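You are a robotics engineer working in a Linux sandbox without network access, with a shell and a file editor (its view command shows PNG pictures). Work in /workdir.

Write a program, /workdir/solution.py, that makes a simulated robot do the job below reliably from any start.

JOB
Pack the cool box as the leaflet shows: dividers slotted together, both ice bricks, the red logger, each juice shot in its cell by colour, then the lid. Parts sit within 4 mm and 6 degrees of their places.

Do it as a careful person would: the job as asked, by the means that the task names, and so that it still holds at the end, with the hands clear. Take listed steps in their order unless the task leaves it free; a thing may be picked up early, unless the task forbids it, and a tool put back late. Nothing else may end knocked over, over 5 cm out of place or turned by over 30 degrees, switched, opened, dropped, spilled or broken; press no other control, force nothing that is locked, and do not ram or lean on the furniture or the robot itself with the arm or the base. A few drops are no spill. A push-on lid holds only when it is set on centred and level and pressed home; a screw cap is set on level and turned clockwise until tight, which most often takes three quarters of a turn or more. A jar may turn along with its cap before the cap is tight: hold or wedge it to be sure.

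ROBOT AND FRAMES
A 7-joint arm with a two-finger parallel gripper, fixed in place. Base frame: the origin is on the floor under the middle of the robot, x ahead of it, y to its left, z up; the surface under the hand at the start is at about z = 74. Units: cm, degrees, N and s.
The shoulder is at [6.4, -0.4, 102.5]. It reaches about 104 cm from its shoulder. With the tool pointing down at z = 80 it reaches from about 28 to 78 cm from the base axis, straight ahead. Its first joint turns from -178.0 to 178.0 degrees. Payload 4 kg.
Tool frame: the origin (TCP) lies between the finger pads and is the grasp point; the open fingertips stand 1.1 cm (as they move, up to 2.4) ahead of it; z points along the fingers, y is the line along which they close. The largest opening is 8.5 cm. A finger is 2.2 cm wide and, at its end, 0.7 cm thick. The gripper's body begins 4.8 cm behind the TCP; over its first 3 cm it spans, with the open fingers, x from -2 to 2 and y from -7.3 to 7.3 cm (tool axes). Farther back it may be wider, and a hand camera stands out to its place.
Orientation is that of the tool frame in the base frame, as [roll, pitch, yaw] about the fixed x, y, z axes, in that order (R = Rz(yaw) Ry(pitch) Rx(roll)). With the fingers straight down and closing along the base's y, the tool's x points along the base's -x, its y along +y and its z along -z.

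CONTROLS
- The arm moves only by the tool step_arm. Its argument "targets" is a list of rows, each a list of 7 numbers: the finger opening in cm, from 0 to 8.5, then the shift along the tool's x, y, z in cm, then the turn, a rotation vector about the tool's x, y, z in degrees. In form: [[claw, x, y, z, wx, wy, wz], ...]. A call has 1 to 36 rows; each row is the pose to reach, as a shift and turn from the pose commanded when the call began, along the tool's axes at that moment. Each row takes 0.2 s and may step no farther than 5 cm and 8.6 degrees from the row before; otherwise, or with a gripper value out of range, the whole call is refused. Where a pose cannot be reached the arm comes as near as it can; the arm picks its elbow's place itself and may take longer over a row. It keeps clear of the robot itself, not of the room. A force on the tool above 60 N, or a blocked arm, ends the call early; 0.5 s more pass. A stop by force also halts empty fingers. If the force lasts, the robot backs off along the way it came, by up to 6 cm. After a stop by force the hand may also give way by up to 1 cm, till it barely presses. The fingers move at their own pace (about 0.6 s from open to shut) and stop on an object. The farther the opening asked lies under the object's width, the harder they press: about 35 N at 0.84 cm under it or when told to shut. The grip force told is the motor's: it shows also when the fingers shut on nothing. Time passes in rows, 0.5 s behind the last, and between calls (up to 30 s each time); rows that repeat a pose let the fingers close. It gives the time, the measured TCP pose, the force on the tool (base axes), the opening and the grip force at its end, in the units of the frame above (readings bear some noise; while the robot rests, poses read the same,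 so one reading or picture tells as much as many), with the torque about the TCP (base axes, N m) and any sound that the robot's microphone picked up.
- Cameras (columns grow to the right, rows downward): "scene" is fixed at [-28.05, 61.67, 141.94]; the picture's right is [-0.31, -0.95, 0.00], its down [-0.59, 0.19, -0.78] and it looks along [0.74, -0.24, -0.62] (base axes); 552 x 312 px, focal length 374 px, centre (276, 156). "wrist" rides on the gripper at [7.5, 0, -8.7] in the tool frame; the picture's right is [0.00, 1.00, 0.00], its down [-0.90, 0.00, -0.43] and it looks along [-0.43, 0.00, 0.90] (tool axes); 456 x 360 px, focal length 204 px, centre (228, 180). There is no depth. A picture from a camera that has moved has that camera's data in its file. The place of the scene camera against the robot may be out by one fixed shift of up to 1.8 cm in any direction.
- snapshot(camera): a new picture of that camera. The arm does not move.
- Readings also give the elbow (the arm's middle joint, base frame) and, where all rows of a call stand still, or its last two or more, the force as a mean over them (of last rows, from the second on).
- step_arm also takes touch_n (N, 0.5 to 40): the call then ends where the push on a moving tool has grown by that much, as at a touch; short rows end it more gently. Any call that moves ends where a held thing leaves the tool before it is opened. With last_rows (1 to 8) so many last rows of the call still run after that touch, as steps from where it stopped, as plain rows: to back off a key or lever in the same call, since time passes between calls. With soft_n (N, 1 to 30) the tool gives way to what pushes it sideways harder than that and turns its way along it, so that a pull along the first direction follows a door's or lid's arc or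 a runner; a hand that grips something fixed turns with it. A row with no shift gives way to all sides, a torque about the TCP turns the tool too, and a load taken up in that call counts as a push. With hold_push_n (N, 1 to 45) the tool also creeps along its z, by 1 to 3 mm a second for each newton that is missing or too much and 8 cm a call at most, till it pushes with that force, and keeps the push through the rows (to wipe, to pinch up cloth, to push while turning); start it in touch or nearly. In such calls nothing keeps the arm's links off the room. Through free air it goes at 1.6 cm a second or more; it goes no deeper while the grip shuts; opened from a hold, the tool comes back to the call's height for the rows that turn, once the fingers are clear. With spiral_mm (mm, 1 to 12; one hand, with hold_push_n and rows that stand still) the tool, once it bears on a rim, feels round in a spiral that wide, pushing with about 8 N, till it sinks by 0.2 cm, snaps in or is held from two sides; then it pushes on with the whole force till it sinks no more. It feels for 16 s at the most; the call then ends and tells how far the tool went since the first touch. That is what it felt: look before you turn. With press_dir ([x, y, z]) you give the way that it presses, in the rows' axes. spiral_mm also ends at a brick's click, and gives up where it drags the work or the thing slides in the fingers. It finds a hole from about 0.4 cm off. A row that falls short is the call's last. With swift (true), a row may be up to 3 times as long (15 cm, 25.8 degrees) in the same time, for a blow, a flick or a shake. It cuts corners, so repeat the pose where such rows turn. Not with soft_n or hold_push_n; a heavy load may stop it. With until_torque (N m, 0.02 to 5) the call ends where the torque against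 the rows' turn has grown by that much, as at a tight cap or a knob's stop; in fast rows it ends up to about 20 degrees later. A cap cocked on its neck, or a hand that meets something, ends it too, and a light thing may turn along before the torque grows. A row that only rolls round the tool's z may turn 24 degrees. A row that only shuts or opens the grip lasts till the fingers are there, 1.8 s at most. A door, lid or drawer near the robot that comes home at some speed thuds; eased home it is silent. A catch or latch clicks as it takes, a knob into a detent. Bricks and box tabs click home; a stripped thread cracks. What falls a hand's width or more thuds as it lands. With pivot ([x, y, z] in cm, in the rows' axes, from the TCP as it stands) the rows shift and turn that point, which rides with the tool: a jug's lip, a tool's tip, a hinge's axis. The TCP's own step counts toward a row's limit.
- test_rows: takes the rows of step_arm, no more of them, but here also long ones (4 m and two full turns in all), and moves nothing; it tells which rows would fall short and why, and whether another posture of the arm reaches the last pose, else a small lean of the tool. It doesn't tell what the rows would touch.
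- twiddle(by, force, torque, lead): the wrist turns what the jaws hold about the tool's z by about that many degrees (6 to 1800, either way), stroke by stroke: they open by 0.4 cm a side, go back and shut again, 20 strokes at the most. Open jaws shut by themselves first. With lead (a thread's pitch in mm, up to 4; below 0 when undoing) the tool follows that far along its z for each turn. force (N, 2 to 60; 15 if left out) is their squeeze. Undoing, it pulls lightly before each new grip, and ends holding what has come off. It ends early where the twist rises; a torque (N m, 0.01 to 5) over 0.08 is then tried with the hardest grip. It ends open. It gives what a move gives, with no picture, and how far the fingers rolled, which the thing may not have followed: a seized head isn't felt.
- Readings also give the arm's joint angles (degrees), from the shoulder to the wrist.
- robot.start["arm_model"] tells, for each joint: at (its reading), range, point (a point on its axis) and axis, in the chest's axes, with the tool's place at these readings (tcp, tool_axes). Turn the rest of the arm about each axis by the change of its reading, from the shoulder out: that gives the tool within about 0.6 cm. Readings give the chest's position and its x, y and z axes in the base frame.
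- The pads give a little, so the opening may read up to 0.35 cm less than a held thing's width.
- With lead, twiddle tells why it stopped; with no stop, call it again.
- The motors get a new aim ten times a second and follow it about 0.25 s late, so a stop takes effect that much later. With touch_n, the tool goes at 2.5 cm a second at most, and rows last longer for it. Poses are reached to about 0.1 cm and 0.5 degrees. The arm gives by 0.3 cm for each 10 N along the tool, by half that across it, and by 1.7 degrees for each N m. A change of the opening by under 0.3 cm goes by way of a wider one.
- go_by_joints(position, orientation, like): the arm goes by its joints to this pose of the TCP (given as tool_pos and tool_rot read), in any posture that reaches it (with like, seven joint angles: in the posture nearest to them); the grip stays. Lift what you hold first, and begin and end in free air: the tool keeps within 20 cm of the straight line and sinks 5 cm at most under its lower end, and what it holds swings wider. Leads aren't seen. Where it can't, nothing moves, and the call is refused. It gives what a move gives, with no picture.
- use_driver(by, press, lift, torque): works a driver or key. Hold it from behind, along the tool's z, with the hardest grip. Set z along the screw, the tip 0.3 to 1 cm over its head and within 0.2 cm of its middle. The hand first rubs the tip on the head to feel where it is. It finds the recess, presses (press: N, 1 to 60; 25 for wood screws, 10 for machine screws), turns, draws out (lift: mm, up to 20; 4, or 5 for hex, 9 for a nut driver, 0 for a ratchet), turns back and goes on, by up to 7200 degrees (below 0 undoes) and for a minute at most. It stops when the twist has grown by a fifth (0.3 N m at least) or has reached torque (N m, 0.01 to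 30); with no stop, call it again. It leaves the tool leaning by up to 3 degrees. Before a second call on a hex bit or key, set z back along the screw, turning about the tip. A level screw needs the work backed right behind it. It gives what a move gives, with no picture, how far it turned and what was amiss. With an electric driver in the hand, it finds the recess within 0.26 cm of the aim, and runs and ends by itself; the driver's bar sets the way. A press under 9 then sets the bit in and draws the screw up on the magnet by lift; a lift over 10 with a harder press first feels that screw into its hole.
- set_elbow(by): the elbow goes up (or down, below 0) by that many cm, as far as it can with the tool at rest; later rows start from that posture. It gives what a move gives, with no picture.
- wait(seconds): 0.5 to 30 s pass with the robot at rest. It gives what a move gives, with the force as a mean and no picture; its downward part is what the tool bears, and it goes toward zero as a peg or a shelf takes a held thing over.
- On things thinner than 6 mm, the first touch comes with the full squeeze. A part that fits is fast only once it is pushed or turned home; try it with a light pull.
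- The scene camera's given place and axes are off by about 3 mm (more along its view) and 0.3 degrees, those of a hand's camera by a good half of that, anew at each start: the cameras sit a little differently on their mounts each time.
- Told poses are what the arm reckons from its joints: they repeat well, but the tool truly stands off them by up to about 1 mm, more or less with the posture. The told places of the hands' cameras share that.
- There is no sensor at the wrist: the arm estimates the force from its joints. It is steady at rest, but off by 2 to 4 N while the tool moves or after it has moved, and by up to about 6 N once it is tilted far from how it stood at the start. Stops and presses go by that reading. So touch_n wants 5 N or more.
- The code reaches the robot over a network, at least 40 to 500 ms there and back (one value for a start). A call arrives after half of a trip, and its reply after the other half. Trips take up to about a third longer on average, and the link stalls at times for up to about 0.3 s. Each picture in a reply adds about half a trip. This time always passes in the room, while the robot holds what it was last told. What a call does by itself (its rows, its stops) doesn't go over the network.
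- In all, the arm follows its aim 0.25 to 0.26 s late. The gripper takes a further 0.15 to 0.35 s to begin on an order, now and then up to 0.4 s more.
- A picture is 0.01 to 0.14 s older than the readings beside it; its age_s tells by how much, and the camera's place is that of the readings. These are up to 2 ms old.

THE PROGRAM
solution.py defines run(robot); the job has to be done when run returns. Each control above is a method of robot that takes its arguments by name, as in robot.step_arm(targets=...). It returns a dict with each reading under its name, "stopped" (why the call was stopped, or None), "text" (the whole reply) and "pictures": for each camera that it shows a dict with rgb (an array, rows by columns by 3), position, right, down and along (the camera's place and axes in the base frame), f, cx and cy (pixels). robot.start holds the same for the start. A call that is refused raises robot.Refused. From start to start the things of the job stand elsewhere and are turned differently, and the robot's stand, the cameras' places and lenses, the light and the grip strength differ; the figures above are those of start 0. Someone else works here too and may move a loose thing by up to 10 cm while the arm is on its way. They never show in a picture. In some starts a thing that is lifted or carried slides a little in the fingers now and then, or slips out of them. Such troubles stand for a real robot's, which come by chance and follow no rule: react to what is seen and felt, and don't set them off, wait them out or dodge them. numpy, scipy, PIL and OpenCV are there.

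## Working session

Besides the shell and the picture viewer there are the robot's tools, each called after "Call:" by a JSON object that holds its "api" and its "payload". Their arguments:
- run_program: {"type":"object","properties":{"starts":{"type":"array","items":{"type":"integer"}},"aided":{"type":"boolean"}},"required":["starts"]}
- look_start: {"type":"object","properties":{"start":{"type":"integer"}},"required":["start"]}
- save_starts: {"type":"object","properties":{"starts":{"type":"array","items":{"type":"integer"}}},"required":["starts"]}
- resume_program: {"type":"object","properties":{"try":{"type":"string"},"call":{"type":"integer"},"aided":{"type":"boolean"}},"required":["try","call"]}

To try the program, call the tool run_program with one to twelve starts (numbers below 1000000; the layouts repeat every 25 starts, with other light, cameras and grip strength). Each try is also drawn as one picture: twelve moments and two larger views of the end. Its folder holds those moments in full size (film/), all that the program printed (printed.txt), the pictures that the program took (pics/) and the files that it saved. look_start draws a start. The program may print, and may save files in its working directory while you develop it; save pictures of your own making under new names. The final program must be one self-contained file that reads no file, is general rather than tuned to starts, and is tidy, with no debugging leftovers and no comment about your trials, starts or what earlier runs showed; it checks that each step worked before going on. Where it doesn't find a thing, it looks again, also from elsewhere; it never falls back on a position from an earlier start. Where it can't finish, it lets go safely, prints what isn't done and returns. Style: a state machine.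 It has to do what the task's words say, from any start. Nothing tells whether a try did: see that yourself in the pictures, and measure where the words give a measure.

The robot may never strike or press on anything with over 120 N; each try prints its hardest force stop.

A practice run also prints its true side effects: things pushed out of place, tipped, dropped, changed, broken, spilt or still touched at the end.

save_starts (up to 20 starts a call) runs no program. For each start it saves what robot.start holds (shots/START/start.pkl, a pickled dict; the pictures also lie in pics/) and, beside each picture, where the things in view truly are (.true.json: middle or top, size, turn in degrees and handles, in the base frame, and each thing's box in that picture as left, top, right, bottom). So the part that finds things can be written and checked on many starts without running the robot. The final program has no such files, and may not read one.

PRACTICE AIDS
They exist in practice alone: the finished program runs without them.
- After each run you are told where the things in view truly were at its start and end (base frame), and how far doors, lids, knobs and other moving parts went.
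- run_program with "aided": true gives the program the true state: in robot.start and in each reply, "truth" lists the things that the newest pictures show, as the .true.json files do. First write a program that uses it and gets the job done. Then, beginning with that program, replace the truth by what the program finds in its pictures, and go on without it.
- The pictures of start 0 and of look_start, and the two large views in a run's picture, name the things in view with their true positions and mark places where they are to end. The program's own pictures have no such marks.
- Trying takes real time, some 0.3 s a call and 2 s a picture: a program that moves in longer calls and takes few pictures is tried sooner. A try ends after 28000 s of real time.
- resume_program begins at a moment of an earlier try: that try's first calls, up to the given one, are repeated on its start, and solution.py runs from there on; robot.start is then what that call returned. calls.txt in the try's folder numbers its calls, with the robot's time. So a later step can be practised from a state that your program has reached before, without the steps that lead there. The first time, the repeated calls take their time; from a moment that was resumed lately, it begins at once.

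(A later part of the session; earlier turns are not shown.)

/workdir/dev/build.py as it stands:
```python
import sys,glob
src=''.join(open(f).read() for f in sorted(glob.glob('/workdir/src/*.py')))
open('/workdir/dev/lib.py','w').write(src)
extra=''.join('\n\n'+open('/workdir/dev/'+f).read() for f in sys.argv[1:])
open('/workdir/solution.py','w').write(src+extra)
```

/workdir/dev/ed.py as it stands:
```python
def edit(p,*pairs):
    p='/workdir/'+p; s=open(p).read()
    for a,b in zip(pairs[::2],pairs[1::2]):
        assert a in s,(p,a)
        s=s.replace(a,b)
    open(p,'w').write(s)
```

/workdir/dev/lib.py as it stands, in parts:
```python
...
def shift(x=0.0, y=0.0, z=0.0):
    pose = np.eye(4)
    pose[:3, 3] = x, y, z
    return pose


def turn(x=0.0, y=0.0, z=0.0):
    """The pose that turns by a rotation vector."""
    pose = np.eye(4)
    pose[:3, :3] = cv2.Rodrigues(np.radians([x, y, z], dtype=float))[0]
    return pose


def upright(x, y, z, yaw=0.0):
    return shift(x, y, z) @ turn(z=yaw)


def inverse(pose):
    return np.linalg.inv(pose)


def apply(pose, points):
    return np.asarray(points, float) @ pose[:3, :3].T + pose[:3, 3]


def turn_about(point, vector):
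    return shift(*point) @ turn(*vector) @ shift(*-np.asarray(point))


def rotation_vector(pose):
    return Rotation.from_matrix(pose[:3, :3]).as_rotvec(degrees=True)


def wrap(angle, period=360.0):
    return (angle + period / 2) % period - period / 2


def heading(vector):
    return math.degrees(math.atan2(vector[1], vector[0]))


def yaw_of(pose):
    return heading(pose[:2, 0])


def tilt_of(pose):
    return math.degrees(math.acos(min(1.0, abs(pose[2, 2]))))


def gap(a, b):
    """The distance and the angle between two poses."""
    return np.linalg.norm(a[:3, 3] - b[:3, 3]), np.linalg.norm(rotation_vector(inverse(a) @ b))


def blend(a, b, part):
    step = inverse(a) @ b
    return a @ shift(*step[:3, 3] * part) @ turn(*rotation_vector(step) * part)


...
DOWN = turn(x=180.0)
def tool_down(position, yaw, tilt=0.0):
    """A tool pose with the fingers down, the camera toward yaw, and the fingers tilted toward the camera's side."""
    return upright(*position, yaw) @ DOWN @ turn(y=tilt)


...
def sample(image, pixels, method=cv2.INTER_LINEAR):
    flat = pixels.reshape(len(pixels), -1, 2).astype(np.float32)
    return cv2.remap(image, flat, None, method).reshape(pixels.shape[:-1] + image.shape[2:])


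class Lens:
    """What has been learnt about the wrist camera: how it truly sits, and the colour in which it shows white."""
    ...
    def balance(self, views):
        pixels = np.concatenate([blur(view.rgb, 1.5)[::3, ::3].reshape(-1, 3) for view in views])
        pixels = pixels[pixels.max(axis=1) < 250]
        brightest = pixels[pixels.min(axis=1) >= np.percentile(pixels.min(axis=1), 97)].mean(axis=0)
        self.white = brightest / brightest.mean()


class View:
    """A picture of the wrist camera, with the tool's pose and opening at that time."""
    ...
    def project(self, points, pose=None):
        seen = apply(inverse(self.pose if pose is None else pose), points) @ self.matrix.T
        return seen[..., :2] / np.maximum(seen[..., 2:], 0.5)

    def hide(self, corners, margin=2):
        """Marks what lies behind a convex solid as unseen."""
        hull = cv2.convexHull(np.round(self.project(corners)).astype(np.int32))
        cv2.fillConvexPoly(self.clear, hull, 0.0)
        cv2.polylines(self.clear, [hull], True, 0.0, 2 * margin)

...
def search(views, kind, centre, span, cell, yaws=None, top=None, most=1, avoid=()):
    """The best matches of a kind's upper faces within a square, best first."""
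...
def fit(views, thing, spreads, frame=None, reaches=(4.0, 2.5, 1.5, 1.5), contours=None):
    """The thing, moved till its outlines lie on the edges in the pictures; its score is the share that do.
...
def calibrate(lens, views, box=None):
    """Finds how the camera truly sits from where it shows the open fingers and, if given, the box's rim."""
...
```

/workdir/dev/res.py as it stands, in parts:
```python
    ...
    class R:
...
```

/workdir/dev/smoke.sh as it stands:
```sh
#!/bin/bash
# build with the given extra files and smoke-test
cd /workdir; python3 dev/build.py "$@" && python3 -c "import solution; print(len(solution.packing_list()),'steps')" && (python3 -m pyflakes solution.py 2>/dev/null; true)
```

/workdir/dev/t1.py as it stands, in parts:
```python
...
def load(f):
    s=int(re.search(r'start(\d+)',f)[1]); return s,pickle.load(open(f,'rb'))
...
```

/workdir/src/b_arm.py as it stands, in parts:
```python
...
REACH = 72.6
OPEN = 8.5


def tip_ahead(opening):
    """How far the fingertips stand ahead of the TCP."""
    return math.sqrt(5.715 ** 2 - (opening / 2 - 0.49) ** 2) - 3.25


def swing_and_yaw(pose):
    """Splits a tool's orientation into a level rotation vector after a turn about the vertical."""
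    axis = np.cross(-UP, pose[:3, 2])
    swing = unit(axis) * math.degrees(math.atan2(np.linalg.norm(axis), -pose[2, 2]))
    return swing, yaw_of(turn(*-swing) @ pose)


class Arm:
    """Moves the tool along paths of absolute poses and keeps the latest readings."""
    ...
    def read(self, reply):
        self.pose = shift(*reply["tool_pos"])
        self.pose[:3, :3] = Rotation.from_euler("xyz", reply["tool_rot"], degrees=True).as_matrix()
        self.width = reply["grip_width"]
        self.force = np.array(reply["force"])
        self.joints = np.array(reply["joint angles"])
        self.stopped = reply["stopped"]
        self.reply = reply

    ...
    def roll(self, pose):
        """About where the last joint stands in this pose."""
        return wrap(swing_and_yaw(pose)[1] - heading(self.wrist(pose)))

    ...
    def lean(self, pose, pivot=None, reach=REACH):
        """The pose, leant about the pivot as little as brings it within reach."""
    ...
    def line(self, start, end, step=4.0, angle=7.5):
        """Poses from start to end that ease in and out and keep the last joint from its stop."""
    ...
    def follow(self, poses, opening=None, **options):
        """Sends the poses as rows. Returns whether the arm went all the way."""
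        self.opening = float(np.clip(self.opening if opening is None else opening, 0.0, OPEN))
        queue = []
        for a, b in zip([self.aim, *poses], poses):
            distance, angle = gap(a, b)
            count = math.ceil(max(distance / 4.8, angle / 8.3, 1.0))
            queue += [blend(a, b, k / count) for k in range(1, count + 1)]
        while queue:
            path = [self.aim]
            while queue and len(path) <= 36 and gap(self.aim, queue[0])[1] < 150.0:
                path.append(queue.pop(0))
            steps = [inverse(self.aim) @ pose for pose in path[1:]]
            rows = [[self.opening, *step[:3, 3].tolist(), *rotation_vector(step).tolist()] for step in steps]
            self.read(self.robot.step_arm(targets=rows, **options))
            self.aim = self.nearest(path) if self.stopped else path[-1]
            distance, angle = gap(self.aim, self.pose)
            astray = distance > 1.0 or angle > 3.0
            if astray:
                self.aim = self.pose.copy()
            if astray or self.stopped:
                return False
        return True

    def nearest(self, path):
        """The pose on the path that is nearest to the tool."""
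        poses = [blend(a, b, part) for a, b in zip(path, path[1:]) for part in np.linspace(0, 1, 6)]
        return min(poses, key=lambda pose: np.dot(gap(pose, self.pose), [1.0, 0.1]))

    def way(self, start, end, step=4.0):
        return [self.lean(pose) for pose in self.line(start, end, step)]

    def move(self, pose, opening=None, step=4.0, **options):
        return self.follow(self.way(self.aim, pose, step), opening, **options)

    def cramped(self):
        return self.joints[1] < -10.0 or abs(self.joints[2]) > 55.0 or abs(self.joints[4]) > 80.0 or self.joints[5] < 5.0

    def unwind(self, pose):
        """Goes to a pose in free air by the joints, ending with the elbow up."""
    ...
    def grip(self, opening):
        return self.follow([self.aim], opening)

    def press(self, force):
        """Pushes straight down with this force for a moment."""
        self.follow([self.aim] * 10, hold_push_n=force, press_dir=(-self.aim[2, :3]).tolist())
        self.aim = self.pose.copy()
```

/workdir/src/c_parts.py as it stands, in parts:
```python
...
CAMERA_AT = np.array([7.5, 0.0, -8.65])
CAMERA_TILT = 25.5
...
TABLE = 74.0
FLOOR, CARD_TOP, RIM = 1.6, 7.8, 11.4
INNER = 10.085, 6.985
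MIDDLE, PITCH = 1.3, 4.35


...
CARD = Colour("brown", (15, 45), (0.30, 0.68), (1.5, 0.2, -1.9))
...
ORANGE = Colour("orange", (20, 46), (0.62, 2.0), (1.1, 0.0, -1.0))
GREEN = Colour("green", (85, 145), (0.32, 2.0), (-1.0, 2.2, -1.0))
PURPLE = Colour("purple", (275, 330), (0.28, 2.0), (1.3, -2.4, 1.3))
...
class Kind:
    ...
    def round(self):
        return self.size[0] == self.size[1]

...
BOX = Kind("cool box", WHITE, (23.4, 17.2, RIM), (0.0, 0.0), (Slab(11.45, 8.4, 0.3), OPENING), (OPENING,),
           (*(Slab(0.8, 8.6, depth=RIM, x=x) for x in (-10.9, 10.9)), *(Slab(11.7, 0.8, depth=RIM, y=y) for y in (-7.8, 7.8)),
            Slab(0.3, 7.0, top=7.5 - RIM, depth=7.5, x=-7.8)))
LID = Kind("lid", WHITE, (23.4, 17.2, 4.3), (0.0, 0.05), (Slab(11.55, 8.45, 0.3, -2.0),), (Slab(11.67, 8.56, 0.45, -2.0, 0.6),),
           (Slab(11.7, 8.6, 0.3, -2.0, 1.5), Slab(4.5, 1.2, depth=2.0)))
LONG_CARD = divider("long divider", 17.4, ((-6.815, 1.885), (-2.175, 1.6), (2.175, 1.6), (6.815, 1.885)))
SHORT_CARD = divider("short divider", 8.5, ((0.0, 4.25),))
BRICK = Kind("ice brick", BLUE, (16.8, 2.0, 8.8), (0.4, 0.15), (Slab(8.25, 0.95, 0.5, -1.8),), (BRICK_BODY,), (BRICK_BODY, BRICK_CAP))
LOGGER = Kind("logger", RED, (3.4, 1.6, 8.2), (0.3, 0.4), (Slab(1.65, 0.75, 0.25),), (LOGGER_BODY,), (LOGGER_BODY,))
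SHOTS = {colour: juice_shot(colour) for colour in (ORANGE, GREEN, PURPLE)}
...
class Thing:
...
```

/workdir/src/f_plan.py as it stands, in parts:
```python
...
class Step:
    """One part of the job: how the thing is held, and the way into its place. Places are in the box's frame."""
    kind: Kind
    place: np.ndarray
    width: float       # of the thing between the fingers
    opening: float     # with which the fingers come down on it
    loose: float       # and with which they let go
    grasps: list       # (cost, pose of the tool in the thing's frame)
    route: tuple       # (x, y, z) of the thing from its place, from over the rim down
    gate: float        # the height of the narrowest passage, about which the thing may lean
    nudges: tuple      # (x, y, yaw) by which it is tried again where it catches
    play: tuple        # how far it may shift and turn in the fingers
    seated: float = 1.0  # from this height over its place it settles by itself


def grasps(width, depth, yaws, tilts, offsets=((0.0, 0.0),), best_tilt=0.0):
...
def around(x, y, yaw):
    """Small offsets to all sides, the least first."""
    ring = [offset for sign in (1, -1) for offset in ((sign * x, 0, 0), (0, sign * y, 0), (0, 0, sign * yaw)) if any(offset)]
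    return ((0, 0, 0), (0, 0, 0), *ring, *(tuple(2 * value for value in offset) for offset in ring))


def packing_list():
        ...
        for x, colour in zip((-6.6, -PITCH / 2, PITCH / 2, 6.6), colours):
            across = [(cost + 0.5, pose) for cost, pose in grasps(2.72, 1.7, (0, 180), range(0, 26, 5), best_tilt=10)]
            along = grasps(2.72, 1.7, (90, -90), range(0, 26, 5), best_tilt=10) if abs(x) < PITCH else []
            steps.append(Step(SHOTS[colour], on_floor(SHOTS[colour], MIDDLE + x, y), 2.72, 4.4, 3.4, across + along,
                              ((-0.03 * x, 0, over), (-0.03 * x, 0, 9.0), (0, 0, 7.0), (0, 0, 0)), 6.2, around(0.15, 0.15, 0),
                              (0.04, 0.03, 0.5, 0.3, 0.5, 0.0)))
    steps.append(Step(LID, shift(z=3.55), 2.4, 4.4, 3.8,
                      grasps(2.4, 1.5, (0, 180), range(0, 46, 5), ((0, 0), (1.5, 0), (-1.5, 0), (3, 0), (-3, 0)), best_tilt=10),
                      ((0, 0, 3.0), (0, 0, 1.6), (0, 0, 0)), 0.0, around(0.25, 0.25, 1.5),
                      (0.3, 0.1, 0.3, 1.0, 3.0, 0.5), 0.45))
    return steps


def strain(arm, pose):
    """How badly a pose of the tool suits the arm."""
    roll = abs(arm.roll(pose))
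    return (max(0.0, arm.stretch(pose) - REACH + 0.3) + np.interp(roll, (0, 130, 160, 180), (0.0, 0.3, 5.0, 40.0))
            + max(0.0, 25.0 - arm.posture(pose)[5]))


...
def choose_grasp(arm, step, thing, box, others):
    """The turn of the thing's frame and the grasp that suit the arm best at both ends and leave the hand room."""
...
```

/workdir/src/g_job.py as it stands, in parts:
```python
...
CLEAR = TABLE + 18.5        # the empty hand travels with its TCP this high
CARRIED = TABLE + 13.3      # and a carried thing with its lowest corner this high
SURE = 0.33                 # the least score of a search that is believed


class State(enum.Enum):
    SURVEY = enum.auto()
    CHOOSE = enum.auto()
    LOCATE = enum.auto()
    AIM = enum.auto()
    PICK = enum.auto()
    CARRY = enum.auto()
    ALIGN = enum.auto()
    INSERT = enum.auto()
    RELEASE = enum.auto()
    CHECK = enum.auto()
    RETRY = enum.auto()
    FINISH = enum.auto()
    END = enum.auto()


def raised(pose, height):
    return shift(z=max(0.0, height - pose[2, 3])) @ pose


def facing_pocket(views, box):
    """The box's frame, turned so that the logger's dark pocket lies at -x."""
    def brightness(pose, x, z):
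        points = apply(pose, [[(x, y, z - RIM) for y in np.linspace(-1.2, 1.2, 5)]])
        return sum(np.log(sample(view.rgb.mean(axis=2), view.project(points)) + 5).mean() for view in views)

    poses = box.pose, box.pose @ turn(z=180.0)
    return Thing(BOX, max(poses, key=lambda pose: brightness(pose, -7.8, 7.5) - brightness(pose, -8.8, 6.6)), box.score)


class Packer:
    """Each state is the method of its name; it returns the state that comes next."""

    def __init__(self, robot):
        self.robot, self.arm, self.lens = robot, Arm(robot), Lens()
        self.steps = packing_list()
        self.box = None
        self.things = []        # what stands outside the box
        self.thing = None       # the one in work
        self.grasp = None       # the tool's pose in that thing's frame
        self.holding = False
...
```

```bash
cd /workdir; grep -h -A4 "^INSERT 15" runs/01[79]*/log.txt | grep left | awk '{print $2}' | sort -n | tr '\n' ' '; python3 - <<'E'
import sys; sys.path.insert(0,'dev')
from ed import edit
edit('src/b_arm.py',
'''            self.read(self.robot.step_arm(targets=rows, **options))
            self.aim = self.nearest(path) if self.stopped else path[-1]
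            distance, angle = gap(self.aim, self.pose)
            astray = distance > 1.0 or angle > 3.0
            if astray:
                self.aim = self.pose.copy()
            if astray or self.stopped:
                return False
        return True
''','''            self.read(self.robot.step_arm(targets=rows, **options))
            if self.stopped:
                self.aim = self.nearest(path) if "row's line" in self.stopped else self.pose.copy()
                return False
            distance, angle = gap(path[-1], self.pose)
            if distance > 1.2 or angle > 3.0:
                self.aim = self.pose.copy()
                return False
            # The rows count from the commanded pose, which is never told: long free moves keep its reckoning true.
            self.aim = blend(path[-1], self.pose, 0.25 if not options and gap(path[0], path[-1])[0] > 5.0 else 0.0)
        return True
''',
'''    def press(self, force):
        """Pushes straight down with this force for a moment."""
        self.follow([self.aim] * 10, hold_push_n=force, press_dir=(-self.aim[2, :3]).tolist())
        self.aim = self.pose.copy()
''','''    def press(self, force):
        """From a light touch, pushes straight down with about this force for a moment. Returns the pose under that load."""
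        start = self.aim
        self.follow([shift(z=-GIVE * force * part) @ start for part in (0.3, 0.6, 1.0, 1.0, 1.0, 1.0)])
        loaded = self.pose
        self.follow([start])
        return loaded
''',
'''OPEN = 8.5
''','''OPEN = 8.5
GIVE = 0.03                 # by how much the arm yields to each newton
''')
edit('src/f_plan.py',
'''    seated: float = 1.0  # from this height over its place it settles by itself
''','''    seated: float = 1.0  # from this height over its place it settles by itself
    limits: tuple = (0.35, 0.45)  # how far beside, and how far over, its place it may be seen
''',
'''((0, 0, 3.0), (0, 0, 1.6), (0, 0, 0)), 0.0, around(0.25, 0.25, 1.5),
                      (0.3, 0.1, 0.3, 1.0, 3.0, 0.5), 0.45))''','''((0, 13.0, 3.5), (0, 0, 3.5), (0, 0, 1.6), (0, 0, 0)), 0.0, around(0.2, 0.2, 1.0),
                      (0.3, 0.1, 0.3, 1.0, 3.0, 0.5), 0.27, (0.35, 0.27)))''')
s=open('src/g_job.py').read()
head=s[:s.index('class State')]
body='''class State(enum.Enum):
    SURVEY = enum.auto()
    CHOOSE = enum.auto()
    LOCATE = enum.auto()
    AIM = enum.auto()
    PICK = enum.auto()
    CARRY = enum.auto()
    ALIGN = enum.auto()
    INSERT = enum.auto()
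    LEVEL = enum.auto()
    RELEASE = enum.auto()
    CHECK = enum.auto()
    RESEAT = enum.auto()
    PUT_BACK = enum.auto()
    FINISH = enum.auto()
    END = enum.auto()


def raised(pose, height):
    return shift(z=max(0.0, height - pose[2, 3])) @ pose


def facing_pocket(views, box):
    """The box's frame, turned so that the logger's dark pocket lies at -x."""
    def brightness(pose, x, z):
        points = apply(pose, [[(x, y, z - RIM) for y in np.linspace(-1.2, 1.2, 5)]])
        return sum(np.log(sample(view.rgb.mean(axis=2), view.project(points)) + 5).mean() for view in views)

    poses = box.pose, box.pose @ turn(z=180.0)
    return Thing(BOX, max(poses, key=lambda pose: brightness(pose, -7.8, 7.5) - brightness(pose, -8.8, 6.6)), box.score)


class Packer:
    """Each state is the method of its name; it returns the state that comes next."""

    def __init__(self, robot):
        self.robot, self.arm, self.lens = robot, Arm(robot), Lens()
        self.steps = packing_list()
        self.box = None
        self.things = []        # what stands outside the box
        self.thing = None       # the one in work, as it stood
        self.overhead = None    # the latest view of it from above
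        self.planned = None     # the tool's pose in that thing's frame, as chosen
        self.grasp = None       # and as measured
        self.tries = 0          # setbacks in this step
        self.catches = 0        # how often the held thing caught on its way in

    def run(self):
        state = State.SURVEY
        while state is not State.END:
            state = self.enter(state)

    def enter(self, state):
        try:
            return getattr(self, state.name.lower())()
        except self.robot.Refused as refusal:
            print("A call was refused:", refusal)
            if state is State.FINISH:
                return State.END
            self.tries += 1
            return State.FINISH if self.tries > TRIES + 1 else State.PUT_BACK if self.holds() else State.SURVEY

    def again(self, state):
        """Counts a setback. Returns the given state while tries are left, and the way out after that."""
        self.tries += 1
        if self.tries <= TRIES:
            return state
        return State.PUT_BACK if self.holds() else State.FINISH

    def seek(self):
        """The state in which to look for a thing that the fingers missed or lost."""
        x, y, _ = np.abs(apply(inverse(self.box.pose), self.arm.pose[:3, 3]))
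        return self.again(State.CHECK if x < BOX.size[0] / 2 and y < BOX.size[1] / 2 else State.LOCATE)

    @property
    def step(self):
        return self.steps[0]

    def wanted(self, kind):
        return sum(step.kind is kind for step in self.steps)

    # ---- moving and looking

    def travel(self, pose, opening):
        """Takes the empty hand up, across and down to a pose."""
        arm = self.arm
        if arm.aim[2, 3] < CLEAR - 0.5:
            arm.move(raised(arm.aim, CLEAR))
        over = arm.lean(raised(pose, CLEAR))
        if arm.cramped():
            arm.unwind(raised(over, CLEAR + 10.0))
        return arm.follow(arm.way(arm.aim, over) + arm.way(over, pose), opening)

    def snap(self):
        picture = self.robot.snapshot(camera="wrist")["pictures"]["wrist"]
        return View(self.lens, picture, self.arm.pose, self.arm.width)

    def look_from(self, x, y, height=28.5, roll=0.0, tilt=20.0):
        place = np.array([x, y, TABLE + height])
        pose = tool_down(place, heading(place - self.arm.shoulder) + roll, tilt) @ shift(*-CAMERA_AT)
        self.travel(self.arm.lean(pose, place), OPEN)
        return self.snap()

    def ahead(self, bearing, distance):
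        return apply(upright(*self.arm.shoulder, bearing), [distance, 0.0, 0.0])

    def scan(self, views, middle, spread):
        """Adds views from high up, by their bearings, till they cover this fan. Each new try looks from other places."""
        now = heading(self.arm.aim[:3, 3] - self.arm.shoulder)
        bearings = [bearing for bearing in range(-132 + 12 * (self.tries % 2 == 0), 133, 24)
                    if abs(bearing - middle) <= spread and bearing not in views]
        for bearing in sorted(bearings, reverse=now > middle):
            x, y, _ = self.ahead(bearing, (47.0, 56.0, 40.0)[self.tries % 3])
            views[bearing] = self.look_from(x, y, 50.0, tilt=CAMERA_TILT)

    def follow_box(self, views):
        """Measures the box anew, also if it was moved. Returns whether it was seen."""
        box = fit(views, self.box, [0.4, 0.4, 0, 0, 0, 1.5], reaches=(7.0, 4.0, 2.5, 1.5, 1.5))
        if box.score < 0.75:
            yaw = yaw_of(box.pose)
            found = search(views, BOX, self.box.place, 14.0, 0.25, (yaw - 60.0, yaw + 60.0))
            box = max([box] + [fit(views, other, [0.4, 0.4, 0, 0, 0, 1.5]) for other in found], key=lambda box: box.score)
        if box.score > 0.55:
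            self.box = box
        return box.score > 0.55

    def note(self, views, kind, centre, span, cell, least):
        """Replaces what was known of the things of a kind within a square."""
        self.things = [thing for thing in self.things
                       if thing.kind is not kind or np.abs(thing.place - centre)[:2].max() > span - 3.0]
        avoid = [self.box] + [thing for thing in self.things if thing.kind is LONG_CARD and kind is SHORT_CARD]
        found = [thing for thing in search(views, kind, centre, span, cell, most=self.wanted(kind), avoid=avoid)
                 if thing.score > least * (1.5 if kind is LID else 1.0)]
        self.things = [thing for thing in self.things if thing.kind is not kind or not any(map(thing.overlaps, found))] + found
        return found

    def find_packed(self, diagonal):
        """The thing of this step as it is seen in the box from the two ends of a diagonal, or None."""
        step = self.step
        spots = apply(self.box.pose, [step.place[:3, 3] / 2 + [4.5 * side, 4.5 * side * diagonal, 0.0] for side in (1, -1)])
        views = [self.look_from(x, y, 35.0 if step.kind is LID else 31.0) for x, y, _ in spots]
        if step.kind is not LID:
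            self.follow_box(views)
        place = self.box.pose @ step.place
        yaw, span = yaw_of(place), 3.0 if step.kind is LID else 1.0
        found = [thing for rise in (0.0, 0.8, 1.6, 3.0, 4.5, 6.0)
                 for thing in search(views, step.kind, place[:3, 3], span, 0.12, (yaw - 9.0, yaw + 9.0), place[2, 3] + rise)]
        best = max(found, key=lambda thing: thing.score, default=None)
        if not best or best.score < SURE:
            return None
        if step.kind.round:
            best.pose = upright(*best.place, yaw)
        return fit(views, best, [0.3, 0.3, 0.5, 0, 0, 0.0 if step.kind.round else 3.0], reaches=(2.5, 1.5, 1.5))

    # ---- carrying

    def holds(self):
        return self.arm.opening == 0.0 and abs(self.arm.width - self.step.width) < (0.2 if self.step.width < 1.0 else 0.45)

    @property
    def held(self):
        """The pose of the thing in the fingers."""
        return self.arm.pose @ inverse(self.grasp)

    @property
    def route(self):
        """The step's route; the lid's begins beside the box, on the side from which it comes."""
        side = math.copysign(1.0, apply(inverse(self.box.pose), self.thing.place)[1]) if self.step.kind is LID else 1.0
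        return np.array(self.step.route) * [1.0, side, 1.0]

    def tool_for(self, pose, pivot_height=0.0):
        """The tool's pose that brings the held thing to a pose, leaning it if the arm needs that."""
        return self.arm.lean(pose @ self.grasp, apply(pose, [0.0, 0.0, pivot_height - self.step.kind.height]))

    def over_all(self, tool):
        """The tool's pose, lifted till the held thing clears everything."""
        for _ in range(3):
            tool = self.arm.lean(tool)
            lowest = apply(tool @ inverse(self.grasp), self.step.kind.corners)[:, 2].min()
            tool = shift(z=max(0.0, CARRIED - lowest)) @ tool
        return tool

    def bring(self, tool):
        """Lifts the held thing straight up, and takes it across and down to where the tool has this pose."""
        arm = self.arm
        start = arm.aim @ inverse(self.grasp)
        rise = max(0.0, CARRIED + self.step.kind.height - start[2, 3])
        lift = [self.tool_for(shift(z=z) @ start) for z in (0.4, 1.2, *np.arange(2.5, 30.0, 2.5)) if z < rise]
        lift.append(self.tool_for(shift(z=rise) @ start))
        across = [self.over_all(pose) for pose in arm.line(lift[-1], self.over_all(tool), 3.0)]
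        return arm.follow(lift + across + arm.way(across[-1], tool))

    def set_on(self, pose, force):
        """Lowers the held thing slowly onto what is under it at about this pose."""
        heights = np.arange(self.held[2, 3] - pose[2, 3], -1.5, -0.33)
        self.arm.follow([self.tool_for(shift(z=z) @ pose) for z in heights], touch_n=force)

    def on_route(self, offset):
        """The tool's pose that holds the thing at this offset from its place."""
        x, y, yaw = self.step.nudges[self.catches]
        pose = self.box.pose @ shift(x, y) @ shift(*offset) @ self.step.place @ turn(z=yaw)
        return self.tool_for(pose, max(0.0, self.step.gate - offset[2]))

    def height_left(self):
        return self.held[2, 3] - (self.box.pose @ self.step.place)[2, 3]

    def measure_grasp(self, view):
        """Finds how the thing lies in the fingers."""
        kind = self.step.kind
        thing = Thing(kind, self.held)
        frame = thing.pose @ upright(*apply(self.grasp, pads(view.opening)), swing_and_yaw(self.grasp)[1])
        spreads, contours = np.array(self.step.play), kind.contours + kind.held
        near = fit([view], thing, spreads, frame, contours=contours)
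        far = fit([view], thing, 2 * spreads, frame, (16.0, 10.0, 6.0, 4.0, 2.5, 1.5, 1.5), contours)
        best = far if far.score > near.score + 0.15 else near
        if best.score > 0.4:
            self.grasp = inverse(best.pose) @ view.tool

    def sees_box(self, view):
        """Measures the box past the held thing."""
        view.hide(apply(self.held, self.step.kind.corners), 4)
        return self.follow_box([view])

    def let_go(self):
        arm = self.arm
        up = (arm.aim @ inverse(self.grasp))[:3, 2]
        arm.grip(self.step.loose)
        arm.move(shift(*up * 3.5) @ arm.aim, step=1.2)

    # ---- the states

    def survey(self):
        """Finds the box and all that is still to be packed."""
        views = {}
        bearing = heading((self.box.place if self.box else self.arm.aim[:3, 3]) - self.arm.shoulder)
        for spread in (36.0, 60.0, 96.0):
            self.scan(views, bearing, spread)
            if not self.box:
                self.lens.balance(views.values())
                calibrate(self.lens, list(views.values()))
            boxes = search(list(views.values()), BOX, self.ahead(bearing, 20.0), 75.0, 0.4)
            if boxes and boxes[0].score > 0.45:
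                break
        else:
            return self.again(State.SURVEY)
        box = boxes[0]
        self.scan(views, heading(box.place - self.arm.shoulder), 58.0 if self.tries < 2 else 76.0)
        views = list(views.values())
        close = [self.look_from(*box.place[:2], 32.0, roll) for roll in ((0.0,) if self.box else (75.0, 0.0, -75.0))]
        box = fit(close, box, [0.5, 0.5, 0, 0, 0, 2.0], reaches=(7.0, 4.0, 2.5, 1.5))
        if not self.box:
            self.box = facing_pocket(close, calibrate(self.lens, views + close, box))
        else:
            self.box = Thing(BOX, box.pose @ turn(z=180.0 * (gap(box.pose, self.box.pose)[1] > 90.0)), box.score)
        self.things = []
        for kind in dict.fromkeys(step.kind for step in self.steps):
            self.note(views, kind, self.box.place, 55.0, 0.25, LIKELY)
        return State.CHOOSE

    def choose(self):
        """Takes up the next step of the leaflet, with the thing that was seen best."""
        if not self.steps:
            return State.FINISH
        things = [thing for thing in self.things if thing.kind is self.step.kind]
        if not things:
            return self.again(State.SURVEY)
        self.thing = max(things, key=lambda thing: thing.score)
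        return State.LOCATE

    def locate(self):
        """Looks at the thing from straight above, following it if it was moved."""
        for _ in range(3):
            expected = self.thing.place
            self.overhead = self.look_from(*expected[:2])
            found = self.note([self.overhead], self.step.kind, expected, 14.0, 0.16, SURE)
            if not found:
                break
            self.thing = min(found, key=lambda thing: np.linalg.norm(thing.place - expected))
            if np.linalg.norm(self.thing.place - expected) < 2.5:
                return State.AIM
        return self.again(State.SURVEY)

    def aim(self):
        """Brings the hand over the thing and measures it from there."""
        self.things.remove(self.thing)
        yaw, self.planned = choose_grasp(self.arm, self.step, self.thing, self.box, self.things)
        thing = Thing(self.step.kind, self.thing.pose @ turn(z=yaw))
        self.travel(self.arm.lean(raised(shift(z=5.0) @ thing.pose @ self.planned, TABLE + RIM + 3.5)), OPEN)
        view = self.snap()
        spreads = [0.5, 0.5, thing.kind.foot[1], 0, 0, 0.0 if thing.kind.round else 4.0]
        self.thing = fit([self.overhead, view], thing, spreads, reaches=(7.0, 4.0, 2.5, 1.5, 1.5))
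        if fit([view], self.thing, [0.05, 0.05, 0, 0, 0, 0.3], reaches=(1.5,)).score < 0.25:
            return self.again(State.LOCATE)
        self.arm.grip(self.step.opening)
        return State.PICK

    def pick(self):
        """Goes down round the thing, feeling for anything in the way, and grips it."""
        arm, opening = self.arm, self.arm.opening
        tips = [0.0, 0.0, tip_ahead(self.step.width)]
        target = self.thing.pose @ self.planned
        target = arm.lean(target, apply(target, tips))
        near = shift(z=1.0 - apply(self.planned, tips)[2]) @ target
        if arm.follow(arm.way(arm.aim, near, 1.0), touch_n=12.0):
            trim = 0.7 * (apply(near, tips) - apply(arm.pose, tips))
            arm.follow(arm.way(arm.aim, shift(*trim) @ target, 0.45), touch_n=9.0)
        if gap(arm.pose, target)[0] < 0.6:
            arm.grip(0.0)
        if not self.holds():
            arm.grip(opening)
            return self.seek()
        miss = inverse(self.thing.pose @ self.planned) @ arm.pose
        x, _, z = apply(miss, tips) - tips
        self.grasp = self.planned @ shift(x, 0.0, z) @ turn_about(tips, [0.0, rotation_vector(miss)[1], 0.0])
        self.catches = 0
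        return State.CARRY

    def carry(self):
        """Takes the thing to the beginning of its route."""
        arrived = self.bring(self.on_route(self.route[0]))
        if not self.holds():
            return self.seek()
        return State.ALIGN if arrived else self.again(State.CARRY)

    def align(self):
        """Measures the thing in the fingers and the box under it in one picture."""
        view, before = self.snap(), self.box
        self.measure_grasp(view)
        if not self.sees_box(view):
            self.arm.move(shift(z=15.0) @ self.arm.aim)
            return self.again(State.CARRY) if self.sees_box(self.snap()) else State.PUT_BACK
        return self.again(State.CARRY) if gap(before.pose, self.box.pose)[0] > 1.5 else State.INSERT

    def insert(self):
        """Lowers the thing gently along its route; where it catches, it goes back up for another try."""
        arm, step, route = self.arm, self.step, self.route
        bottom = apply(inverse(self.grasp), [0.0, 0.0, -step.kind.height])
        arm.move(self.on_route(route[0]))
        for start, end in zip(route, route[1:]):
            trim = np.clip(apply(arm.aim, bottom) - apply(arm.pose, bottom), -0.2, 0.2) * [0.7, 0.7, 0.0]
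            offsets = np.linspace(start, end, math.ceil(np.linalg.norm(end - start) / 0.33) + 1)[1:]
            if not arm.follow([shift(*trim) @ self.on_route(offset) for offset in offsets], touch_n=7.5):
                break
        left = self.height_left()
        if self.holds() and left < step.seated:
            return State.RELEASE
        if self.holds():
            arm.follow([self.on_route(offset) for offset in route[::-1] if offset[2] > min(left + 0.3, route[0, 2] - 0.1)])
        if not self.holds():
            return self.seek()
        if self.catches + 1 == len(step.nudges):
            return State.PUT_BACK
        self.catches += 1
        return State.LEVEL if step.kind.colour is CARD else State.ALIGN

    def level(self):
        """Presses a divider's edge on the rim, which sets it square: the camera sees it edge on and can't tell its slant."""
        arm, step = self.arm, self.step
        wall = apply(step.place, [0.0, 1.0, 0.0]) - step.place[:3, 3]
        rests = [self.box.pose @ upright(*(side * wall * WALLS)[:2], step.kind.height, yaw_of(step.place)) for side in (1, -1)]
        rest = min(rests, key=lambda pose: strain(arm, pose @ self.grasp))
        arm.move(shift(z=3.0) @ arm.aim)
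        arm.move(self.tool_for(shift(z=4.0) @ rest))
        self.set_on(rest, 15.0)
        tool = arm.press(15.0)
        held = tool @ inverse(self.grasp)
        held = held @ turn_about(apply(self.grasp, pads(step.width)), [0.0, math.degrees(math.asin(held[2, 0])), 0.0])
        sunk = apply(held, [0.0, 0.0, -step.kind.height])[2] - self.box.place[2]
        if abs(sunk) < 1.2:
            self.grasp = inverse(held @ shift(z=-sunk)) @ tool
        return State.CARRY

    def release(self):
        if self.step.kind is LID:
            self.arm.press(22.0)
        self.let_go()
        return State.CHECK

    def check(self):
        """Looks whether the thing sits in its place."""
        thing = self.find_packed(1.0) or self.find_packed(-1.0)
        if not thing:
            return self.again(State.SURVEY)
        self.thing = thing
        miss = inverse(self.box.pose @ self.step.place) @ thing.pose
        beside, over = np.array(self.step.limits) * (1.0 if self.tries < 2 else 1.25)
        if math.hypot(*miss[:2, 3]) > beside or miss[2, 3] > over or abs(yaw_of(miss)) > 5.0:
            return self.again(State.RESEAT)
        self.steps.pop(0)
        self.tries = 0
        return State.CHOOSE

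    def reseat(self):
        """Brings the hand over a thing that sits badly in the box, to take it out and set it in anew."""
        self.travel(self.arm.lean(raised(shift(z=5.0) @ self.thing.pose @ self.planned, TABLE + RIM + 3.5)), self.step.loose)
        return State.PICK

    def put_back(self):
        """Sets the held thing down where it stood."""
        self.bring(self.over_all(self.tool_for(self.thing.pose)))
        self.set_on(self.thing.pose, 7.5)
        self.let_go()
        return self.again(State.SURVEY)

    def finish(self):
        """Tells how the job stands and takes the hand clear."""
        if self.steps:
            print("Not done:", ", ".join(step.kind.name for step in self.steps))
        else:
            print("The cool box is packed and shut.")
        self.arm.move(raised(self.arm.aim, TABLE + 32.0))
        return State.END


def run(robot):
    Packer(robot).run()
'''
head=head.replace('''SURE = 0.33                 # the least score of a search that is believed
''','''LIKELY, SURE = 0.25, 0.33   # the least score of a search that is worth a closer look, and that is believed
TRIES = 8                   # so many setbacks are borne in one step
''')
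open('src/g_job.py','w').write(head+body)
edit('src/b_arm.py','''def swing_and_yaw(pose):''','''def pads(opening):
    """The point between the pads about which a held thing turns, in the tool frame."""
    return np.array([0.0, 0.0, tip_ahead(opening) - 0.7])


def swing_and_yaw(pose):''','''        self.stopped = reply["stopped"]
''','''        self.stopped = reply["stopped"]
''')
edit('src/c_parts.py','''INNER = 10.085, 6.985
''','''INNER = 10.085, 6.985
WALLS = np.array([10.9, 7.8, 0.0])    # how far the middles of the box's walls are from its own
''')
E
cat > /workdir/dev/log.py <<'E'
# ---- dev logging
import pickle,time,traceback,os
np.set_printoptions(precision=2,suppress=True,linewidth=200)
_NAMES={'cool box':BOX,'lid':LID,'long':LONG_CARD,'short':SHORT_CARD,'brick':BRICK,'logger':LOGGER,'orange':SHOTS[ORANGE],'green':SHOTS[GREEN],'purple':SHOTS[PURPLE]}
def _kind(n):
    for k,v in _NAMES.items():
        if k in n: return v
def _pack(t): return t and (t.kind.name,t.pose,t.score)
def _unpack(t): return t and Thing(_kind(t[0]),t[1],t[2])
RESUME=None; STOP=16
def inject(p,state,k,S): return state
def run(robot):
    log=open('log.txt','w'); recs=[]; cps=[]; S=dict(n=0,truth=[],state='',known=[])
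    def P(*x): print(*x,file=log,flush=True)
    def both(*x): P(*x); print(*x)
    old=RESUME and pickle.load(open(f'/workdir/runs/{RESUME[0]}/data.pkl','rb'))
    class Spy:
        start={**old['start'],**robot.start} if old else robot.start; Refused=robot.Refused
        def __getattr__(self,name):
            def call(**k):
                S['n']+=1; r=getattr(robot,name)(**k)
                if name=='snapshot':
                    S['truth']=r.get('truth',[]); a=p.arm
                    recs.append(dict(call=S['n'],name=S['state'],step=16-len(p.steps),pic={k:v for k,v in r['pictures']['wrist'].items() if k!='rgb'},pose=a.pose,aim=a.aim,width=a.width,truth=S['truth'],grasp=p.grasp,box=p.box and p.box.pose,thing=p.thing and p.thing.pose,error=p.lens.error,white=p.lens.white))
                else:
                    S['t']=r['t']; S['last']={k:v for k,v in r.items() if k not in('pictures','truth')}
                    if r['stopped'] or r.get('sound') or np.linalg.norm(r['force'])>12:
                        P('    call',S['n'],(r['stopped'] or '')[:60],np.array(r['force']),r['grip_width'],r.get('sound') or '')
                    S['fmax']=max(S.get('fmax',0),np.linalg.norm(r['force']))
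                extra=set(r)-{'stopped','text','t','tool_pos','tool_rot','force','ft_torque','grip_width','finger_force','joint angles','elbow','chest position','chest axes','truth','pictures','mean force',"joints allow a turn about the tool's z of"}
                extra={k for k in extra if not k.startswith('stopped')}
                if extra and name!='snapshot': P('    extra',S['n'],{k:r[k] for k in extra}); notes.append(f'X{S["n"]}:'+str(sorted(extra))[2:14])
                return r
            return call
    def vs_truth(t,frame=None):
        c=apply(t.pose,[0,0,-t.kind.height/2]); T=[u for u in S['truth'] if _kind(u['name']) is t.kind]
        if not T: return ''
        u=min(T,key=lambda u:np.linalg.norm(c-u['centre'])); R=(t.pose if frame is None else frame)[:3,:3]
        return f"err{R.T@(c-u['centre'])} yaw{0 if t.kind.round else wrap(yaw_of(t.pose)-u['yaw'],180):.1f} tilt{tilt_of(t.pose):.1f}/{u['tilt']}"
    g=globals(); fit0,search0=g['fit'],g['search']
    def fit1(views,thing,*a,**k):
        r=fit0(views,thing,*a,**k); d=inverse(thing.pose)@r.pose
        P(f'      fit {r.kind.name[:9]} {r.score:.2f} d{d[:3,3]}{rotation_vector(d)}',vs_truth(r)); return r
    def search1(views,kind,*a,**k):
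        r=search0(views,kind,*a,**k); P(f'      search {kind.name[:9]}',*[f'{t.score:.2f}{t.place[:2]}' for t in r]); return r
    g['fit'],g['search']=fit1,search1
    hl=Packer.height_left
    def hl1(self): S['left']=hl(self); return S['left']
    Packer.height_left=hl1
    notes=[]; state=State.SURVEY; t0=time.time()
    if old:
        c=[c for c in old['cps'] if c['call']==RESUME[1]][-1]; Spy.start={**Spy.start,**c['last']}
    p=Packer(Spy())
    if old:
        state=State[c['state']]; p.steps=p.steps[c['step']:]; p.box,p.thing=_unpack(c['box']),_unpack(c['thing']); p.things=[p.thing if t is c['thing'] or np.array_equal(t[1],c['thing'][1]) else _unpack(t) for t in c['things']]
        p.planned,p.grasp,p.tries,p.catches,p.lens.error,p.lens.white,p.arm.aim,p.arm.opening=c['rest']; S['n']=c['call']
    try:
        while state is not State.END:
            st=p.steps[0] if p.steps else None; k=16-len(p.steps); n0=S['n']
            if k>STOP: break
            cps.append(dict(call=n0,state=state.name,step=k,box=_pack(p.box),thing=_pack(p.thing),things=[_pack(t) for t in p.things],last=S.get('last',{}),rest=(p.planned,p.grasp,p.tries,p.catches,p.lens.error,p.lens.white,p.arm.aim,p.arm.opening)))
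            state=inject(p,state,k,S); S['state']=state.name.lower()
            P(f"{state.name} {k} {st.kind.name if st else ''} call {n0} t {S.get('t')}")
            exp=p.thing and p.thing.place
            new=p.enter(state)
            if state is State.LOCATE and new is State.AIM and np.linalg.norm(p.thing.place-exp)>1.5: notes.append(f'{k}:moved{np.linalg.norm(p.thing.place-exp):.0f}')
            if state in(State.AIM,State.RESEAT):
                T=[u for u in S['truth'] if _kind(u['name']) is st.kind and np.linalg.norm((u['centre']-p.thing.place)[:2])<1.5]; S['true']=T and T[0]
            if state is State.PICK and S.get('true'): S['rel']=apply(inverse(p.arm.pose),S['true']['centre']); S['up']=p.arm.pose[2,:3].copy()
            elif state is State.PICK: S['rel']=None
            if state is State.ALIGN and S.get('rel') is not None:
                c=apply(p.arm.pose,S['rel']); T=[u for u in S['truth'] if _kind(u['name']) is st.kind and np.linalg.norm(u['centre']-c)<3]
                if T:
                    d=(p.arm.pose@turn(y=-tilt_of(p.grasp))@DOWN)[:3,:3].T@(T[0]['centre']-c); dt=T[0]['tilt']-math.degrees(math.acos(min(1,(p.arm.pose[:3,:3]@S['up'])[2]))); P('    slide',d,round(dt,1))
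                    if np.linalg.norm(d)>.3 or abs(dt)>2.5: notes.append(f'{k}:slid{np.linalg.norm(d):.1f}/{dt:.0f}')
                    S['rel']=apply(inverse(p.arm.pose),T[0]['centre'])
            B=[u for u in S['truth'] if 'cool box' in u['name']]
            if B and p.box: B=upright(*B[0]['centre'][:2],85.4,yaw_of(p.box.pose)+wrap(B[0]['yaw']-yaw_of(p.box.pose),180))
            else: B=None
            if state is State.CHECK and k==14 and B is not None:
                worst=[]
                for j,q in enumerate(packing_list()[:15]):
                    Q=B@q.place; c=apply(Q,[0,0,-q.kind.height/2]); T=[u for u in S['truth'] if _kind(u['name']) is q.kind and np.linalg.norm(u['centre']-c)<2]
                    if T:
                        d=B[:3,:3].T@(T[0]['centre']-c); a=0 if q.kind.round else wrap(T[0]['yaw']-yaw_of(Q),180); P('    final',j,d,round(a),T[0]['tilt']); worst.append((round(float(np.linalg.norm(d)),2),max(abs(round(a)),T[0]['tilt']),j))
                notes.append(f'final n{len(worst)} pos{max(worst)} ang{max(worst,key=lambda w:w[1])}')
            if state is State.PICK and new is State.CARRY: P('    width',p.arm.width,'tilt',round(tilt_of(p.grasp)),'roll',round(p.arm.roll(p.arm.pose)),'lean',round(tilt_of(p.held),1))
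            if state is State.ALIGN: P('    held',vs_truth(Thing(st.kind,p.held),p.box.pose),'w',p.arm.width)
            if state is State.INSERT:
                P(f'    left {S["left"]:.2f}',p.arm.force,'lean',round(tilt_of(p.held),1))
                if new is not State.RELEASE: notes.append(f'{k}:catch{S["left"]:.1f}')
            if state is State.CHECK:
                m=inverse(p.box.pose@st.place)@p.thing.pose; P('    seen',k,m[:3,3],round(yaw_of(m),1))
                if B is not None: P('    placed',vs_truth(Thing(st.kind,B@st.place),B))
            if S.get('lost') and S['truth'] and state in(State.LOCATE,State.CHECK):
                T=min([u for u in S['truth'] if _kind(u['name']) is st.kind] or [None],key=lambda u:u and np.linalg.norm(u['centre']-S['lost'][0])); notes.append(T and f"(now {np.linalg.norm((T['centre']-S['lost'][0])[:2]):.1f} off, tilt {T['tilt']})"); S['lost']=None
            if state is State.CARRY and not p.holds(): S['lost']=[p.thing.place]
            nxt={State.SURVEY:State.CHOOSE,State.LOCATE:State.AIM,State.AIM:State.PICK,State.PICK:State.CARRY,State.CARRY:State.ALIGN,State.ALIGN:State.INSERT,State.RELEASE:State.CHECK,State.CHECK:State.CHOOSE}
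            if nxt.get(state,new) is not new or new in(State.SURVEY,State.PUT_BACK): notes.append(f'{k}:{state.name}>{new.name}@{S["n"]}')
            state=new
    except Exception:
        both(traceback.format_exc()[-700:])
    finally:
        both('notes',*notes,'| t',S.get('t'),'calls',S['n'],'fmax',round(S.get('fmax',0)))
        pickle.dump(dict(start={k:v for k,v in Spy.start.items() if k!='pictures'},recs=recs,cps=cps),open('data.pkl','wb'))
E
cd /workdir; sed -i '/self.reply = reply/d' src/b_arm.py; dev/smoke.sh log.py
```

```text
0.04 0.05 0.05 0.06 0.06 0.07 0.13 0.28 0.41 0.47 0.63 0.67 0.79 0.79 0.83 0.83 0.83 0.83 0.83 0.84 0.84 0.84 0.86 2.89 2.91 2.97 2.98 2.98 2.98 2.99 2.99 2.99 3.00 3.00 3.01 3.03 3.03 3.04 16 steps
```

```bash
cd /workdir; cat > dev/inj1.py <<'E'
import dataclasses
STOP=2
def inject(p,state,k,S):
    if state is State.CHOOSE and not S.get(('inj',k)):
        S['inj',k]=1; bad={0:(-.8,0,0),1:(0,.9,0),2:(.9,0,0)}[k]
        p.steps[0]=dataclasses.replace(p.step,nudges=(bad,)*(2 if k==0 else 1)+p.step.nudges)
    return state
E
dev/smoke.sh log.py inj1.py
```

```text
16 steps
```

Call:
{"api": "run_program", "payload": {"starts": [1,2], "aided": true}}

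```text
start 1: the program ran to its end; ended at 617 s after 320 calls; force stops 0; side effects: none; picture: runs/021_start1/film.png
truly, at the start (base frame, cm): white cool box middle [38.8, 47.9, 79.7], turned -128.0 degrees; white foam lid middle [31.3, 80.3, 76.1], turned 36.0 degrees; long card divider middle [17.8, 67.1, 77.9], turned -39.0 degrees; short card divider middle [11.2, 68.0, 77.9], turned -39.0 degrees; short card divider middle [20.0, 60.7, 77.9], turned -39.0 degrees; short card divider middle [8.9, 65.2, 77.9], turned -39.0 degrees; red temperature logger middle [16.4, 58.6, 78.9], turned 75.0 degrees; blue ice brick middle [63.6, 35.1, 78.8], turned -45.0 degrees; blue ice brick middle [67.9, 39.3, 78.8], turned -45.0 degrees; orange juice shot middle [56.4, 31.8, 78.6], turned -45.0 degrees; green juice shot middle [45.8, 30.4, 78.6], turned 32.0 degrees; green juice shot middle [60.4, 27.9, 78.6], turned 29.0 degrees; orange juice shot middle [59.3, 18.8, 78.6], turned 66.0 degrees; purple juice shot middle [46.8, 20.8, 78.2], turned 83.0 degrees; orange juice shot middle [55.3, 22.8, 78.6], turned 140.0 degrees; orange juice shot middle [52.5, 35.8, 78.6], turned 177.0 degrees
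truly, at the end (base frame, cm): white cool box middle [48.6, 59.7, 79.7], turned -127.0 degrees; white foam lid middle [31.3, 80.3, 76.1], turned 36.0 degrees; long card divider middle [47.8, 58.6, 78.7], turned -127.0 degrees; short card divider middle [49.8, 57.0, 81.6], turned -38.0 degrees; short card divider middle [43.7, 54.9, 79.7], turned -37.0 degrees; short card divider middle [10.8, 67.4, 76.3], turned -40.0 degrees; red temperature logger middle [16.4, 58.6, 78.9], turned 75.0 degrees; blue ice brick middle [63.6, 35.1, 78.8], turned -45.0 degrees; blue ice brick middle [67.9, 39.3, 78.8], turned -45.0 degrees; orange juice shot middle [56.4, 31.8, 78.6], turned -45.0 degrees; green juice shot middle [45.8, 30.4, 78.6], turned 32.0 degrees; green juice shot middle [60.4, 27.9, 78.6], turned 29.0 degrees; orange juice shot middle [59.3, 18.8, 78.6], turned 66.0 degrees; purple juice shot middle [46.8, 20.8, 78.2], turned 83.0 degrees; orange juice shot middle [55.3, 22.8, 78.6], turned 140.0 degrees; orange juice shot middle [52.5, 35.8, 78.6], turned 177.0 degrees
Not done: short divider, short divider, short divider, ice brick, ice brick, logger, purple juice shot, orange juice shot, orange juice shot, purple juice shot, orange juice shot, green juice shot, green juice shot, orange juice shot, lid
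notes 0:catch2.7 0:catch2.7 1:slid0.2/3 1:CHECK>SURVEY@91 1:slid0.3/3 1:catch8.8 1:catch11.1 1:slid0.1/4 1:ALIGN>CARRY@134 1:CARRY>CHECK@135 (now 11.8 off, tilt 0) 1:CHECK>SURVEY@144 1:catch9.0 1:catch9.2 1:catch9.3 1:catch9.2 1:slid0.4/0 1:catch8.9 1:CARRY>CARRY@221 1:catch9.1 1:catch9.2 1:catch4.6 1:catch9.1 1:CARRY>CARRY@263 1:catch8.3 1:catch9.1 1:INSERT>PUT_BACK@278 1:PUT_BACK>SURVEY@284 1:CHOOSE>SURVEY@299 X315:out of reach | t 616.6 calls 320 fmax 30

start 2: the program ran to its end; ended at 316 s after 153 calls; force stops 0; side effects: none; picture: runs/021_start2/film.png
truly, at the start (base frame, cm): white cool box middle [51.4, 51.3, 79.7], turned 48.0 degrees; white foam lid middle [39.2, 77.0, 76.1], turned 85.0 degrees; long card divider middle [24.8, 65.8, 77.9], turned -45.0 degrees; short card divider middle [18.2, 67.3, 77.9], turned -45.0 degrees; short card divider middle [26.3, 59.3, 77.9], turned -45.0 degrees; short card divider middle [15.7, 64.8, 77.9], turned -45.0 degrees; red temperature logger middle [29.1, 51.6, 78.1], turned -136.0 degrees; blue ice brick middle [70.7, 35.1, 78.8], turned -45.0 degrees; blue ice brick middle [75.0, 39.3, 78.8], turned -45.0 degrees; orange juice shot middle [63.5, 31.8, 78.6], turned -45.0 degrees; green juice shot middle [44.0, 32.4, 78.2], turned -84.0 degrees; green juice shot middle [67.5, 27.9, 78.6], turned 29.0 degrees; orange juice shot middle [56.3, 18.5, 78.2], turned 72.0 degrees; purple juice shot middle [58.4, 26.7, 78.6], turned 103.0 degrees; orange juice shot middle [62.4, 22.8, 78.6], turned 140.0 degrees; orange juice shot middle [59.5, 35.8, 78.6], turned 177.0 degrees
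truly, at the end (base frame, cm): white cool box middle [51.9, 51.4, 79.7], turned 50.0 degrees; white foam lid middle [39.2, 77.0, 76.1], turned 85.0 degrees; long card divider middle [52.8, 52.4, 78.7], turned -130.0 degrees; short card divider middle [17.8, 69.1, 76.3], turned -71.0 degrees; short card divider middle [55.5, 55.8, 78.7], turned -40.0 degrees; short card divider middle [52.7, 52.4, 78.7], turned -40.0 degrees; red temperature logger middle [29.1, 51.6, 78.1], turned -136.0 degrees; blue ice brick middle [70.7, 35.1, 78.8], turned -45.0 degrees; blue ice brick middle [75.0, 39.3, 78.8], turned -45.0 degrees; orange juice shot middle [63.5, 31.8, 78.6], turned -45.0 degrees; green juice shot middle [44.0, 32.4, 78.2], turned -84.0 degrees; green juice shot middle [67.5, 27.9, 78.6], turned 29.0 degrees; orange juice shot middle [56.3, 18.5, 78.2], turned 72.0 degrees; purple juice shot middle [58.4, 26.7, 78.6], turned 103.0 degrees; orange juice shot middle [62.4, 22.8, 78.6], turned 140.0 degrees; orange juice shot middle [59.5, 35.8, 78.6], turned 177.0 degrees
notes 0:catch5.8 0:catch4.0 0:CARRY>CARRY@51 1:CARRY>LOCATE@75 1:moved4 (now 3.8 off, tilt 4) 1:CARRY>LOCATE@89 (now 0.7 off, tilt 5) 1:catch2.9 1:slid0.5/4 2:catch2.9 | t 315.3 calls 153 fmax 28
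```

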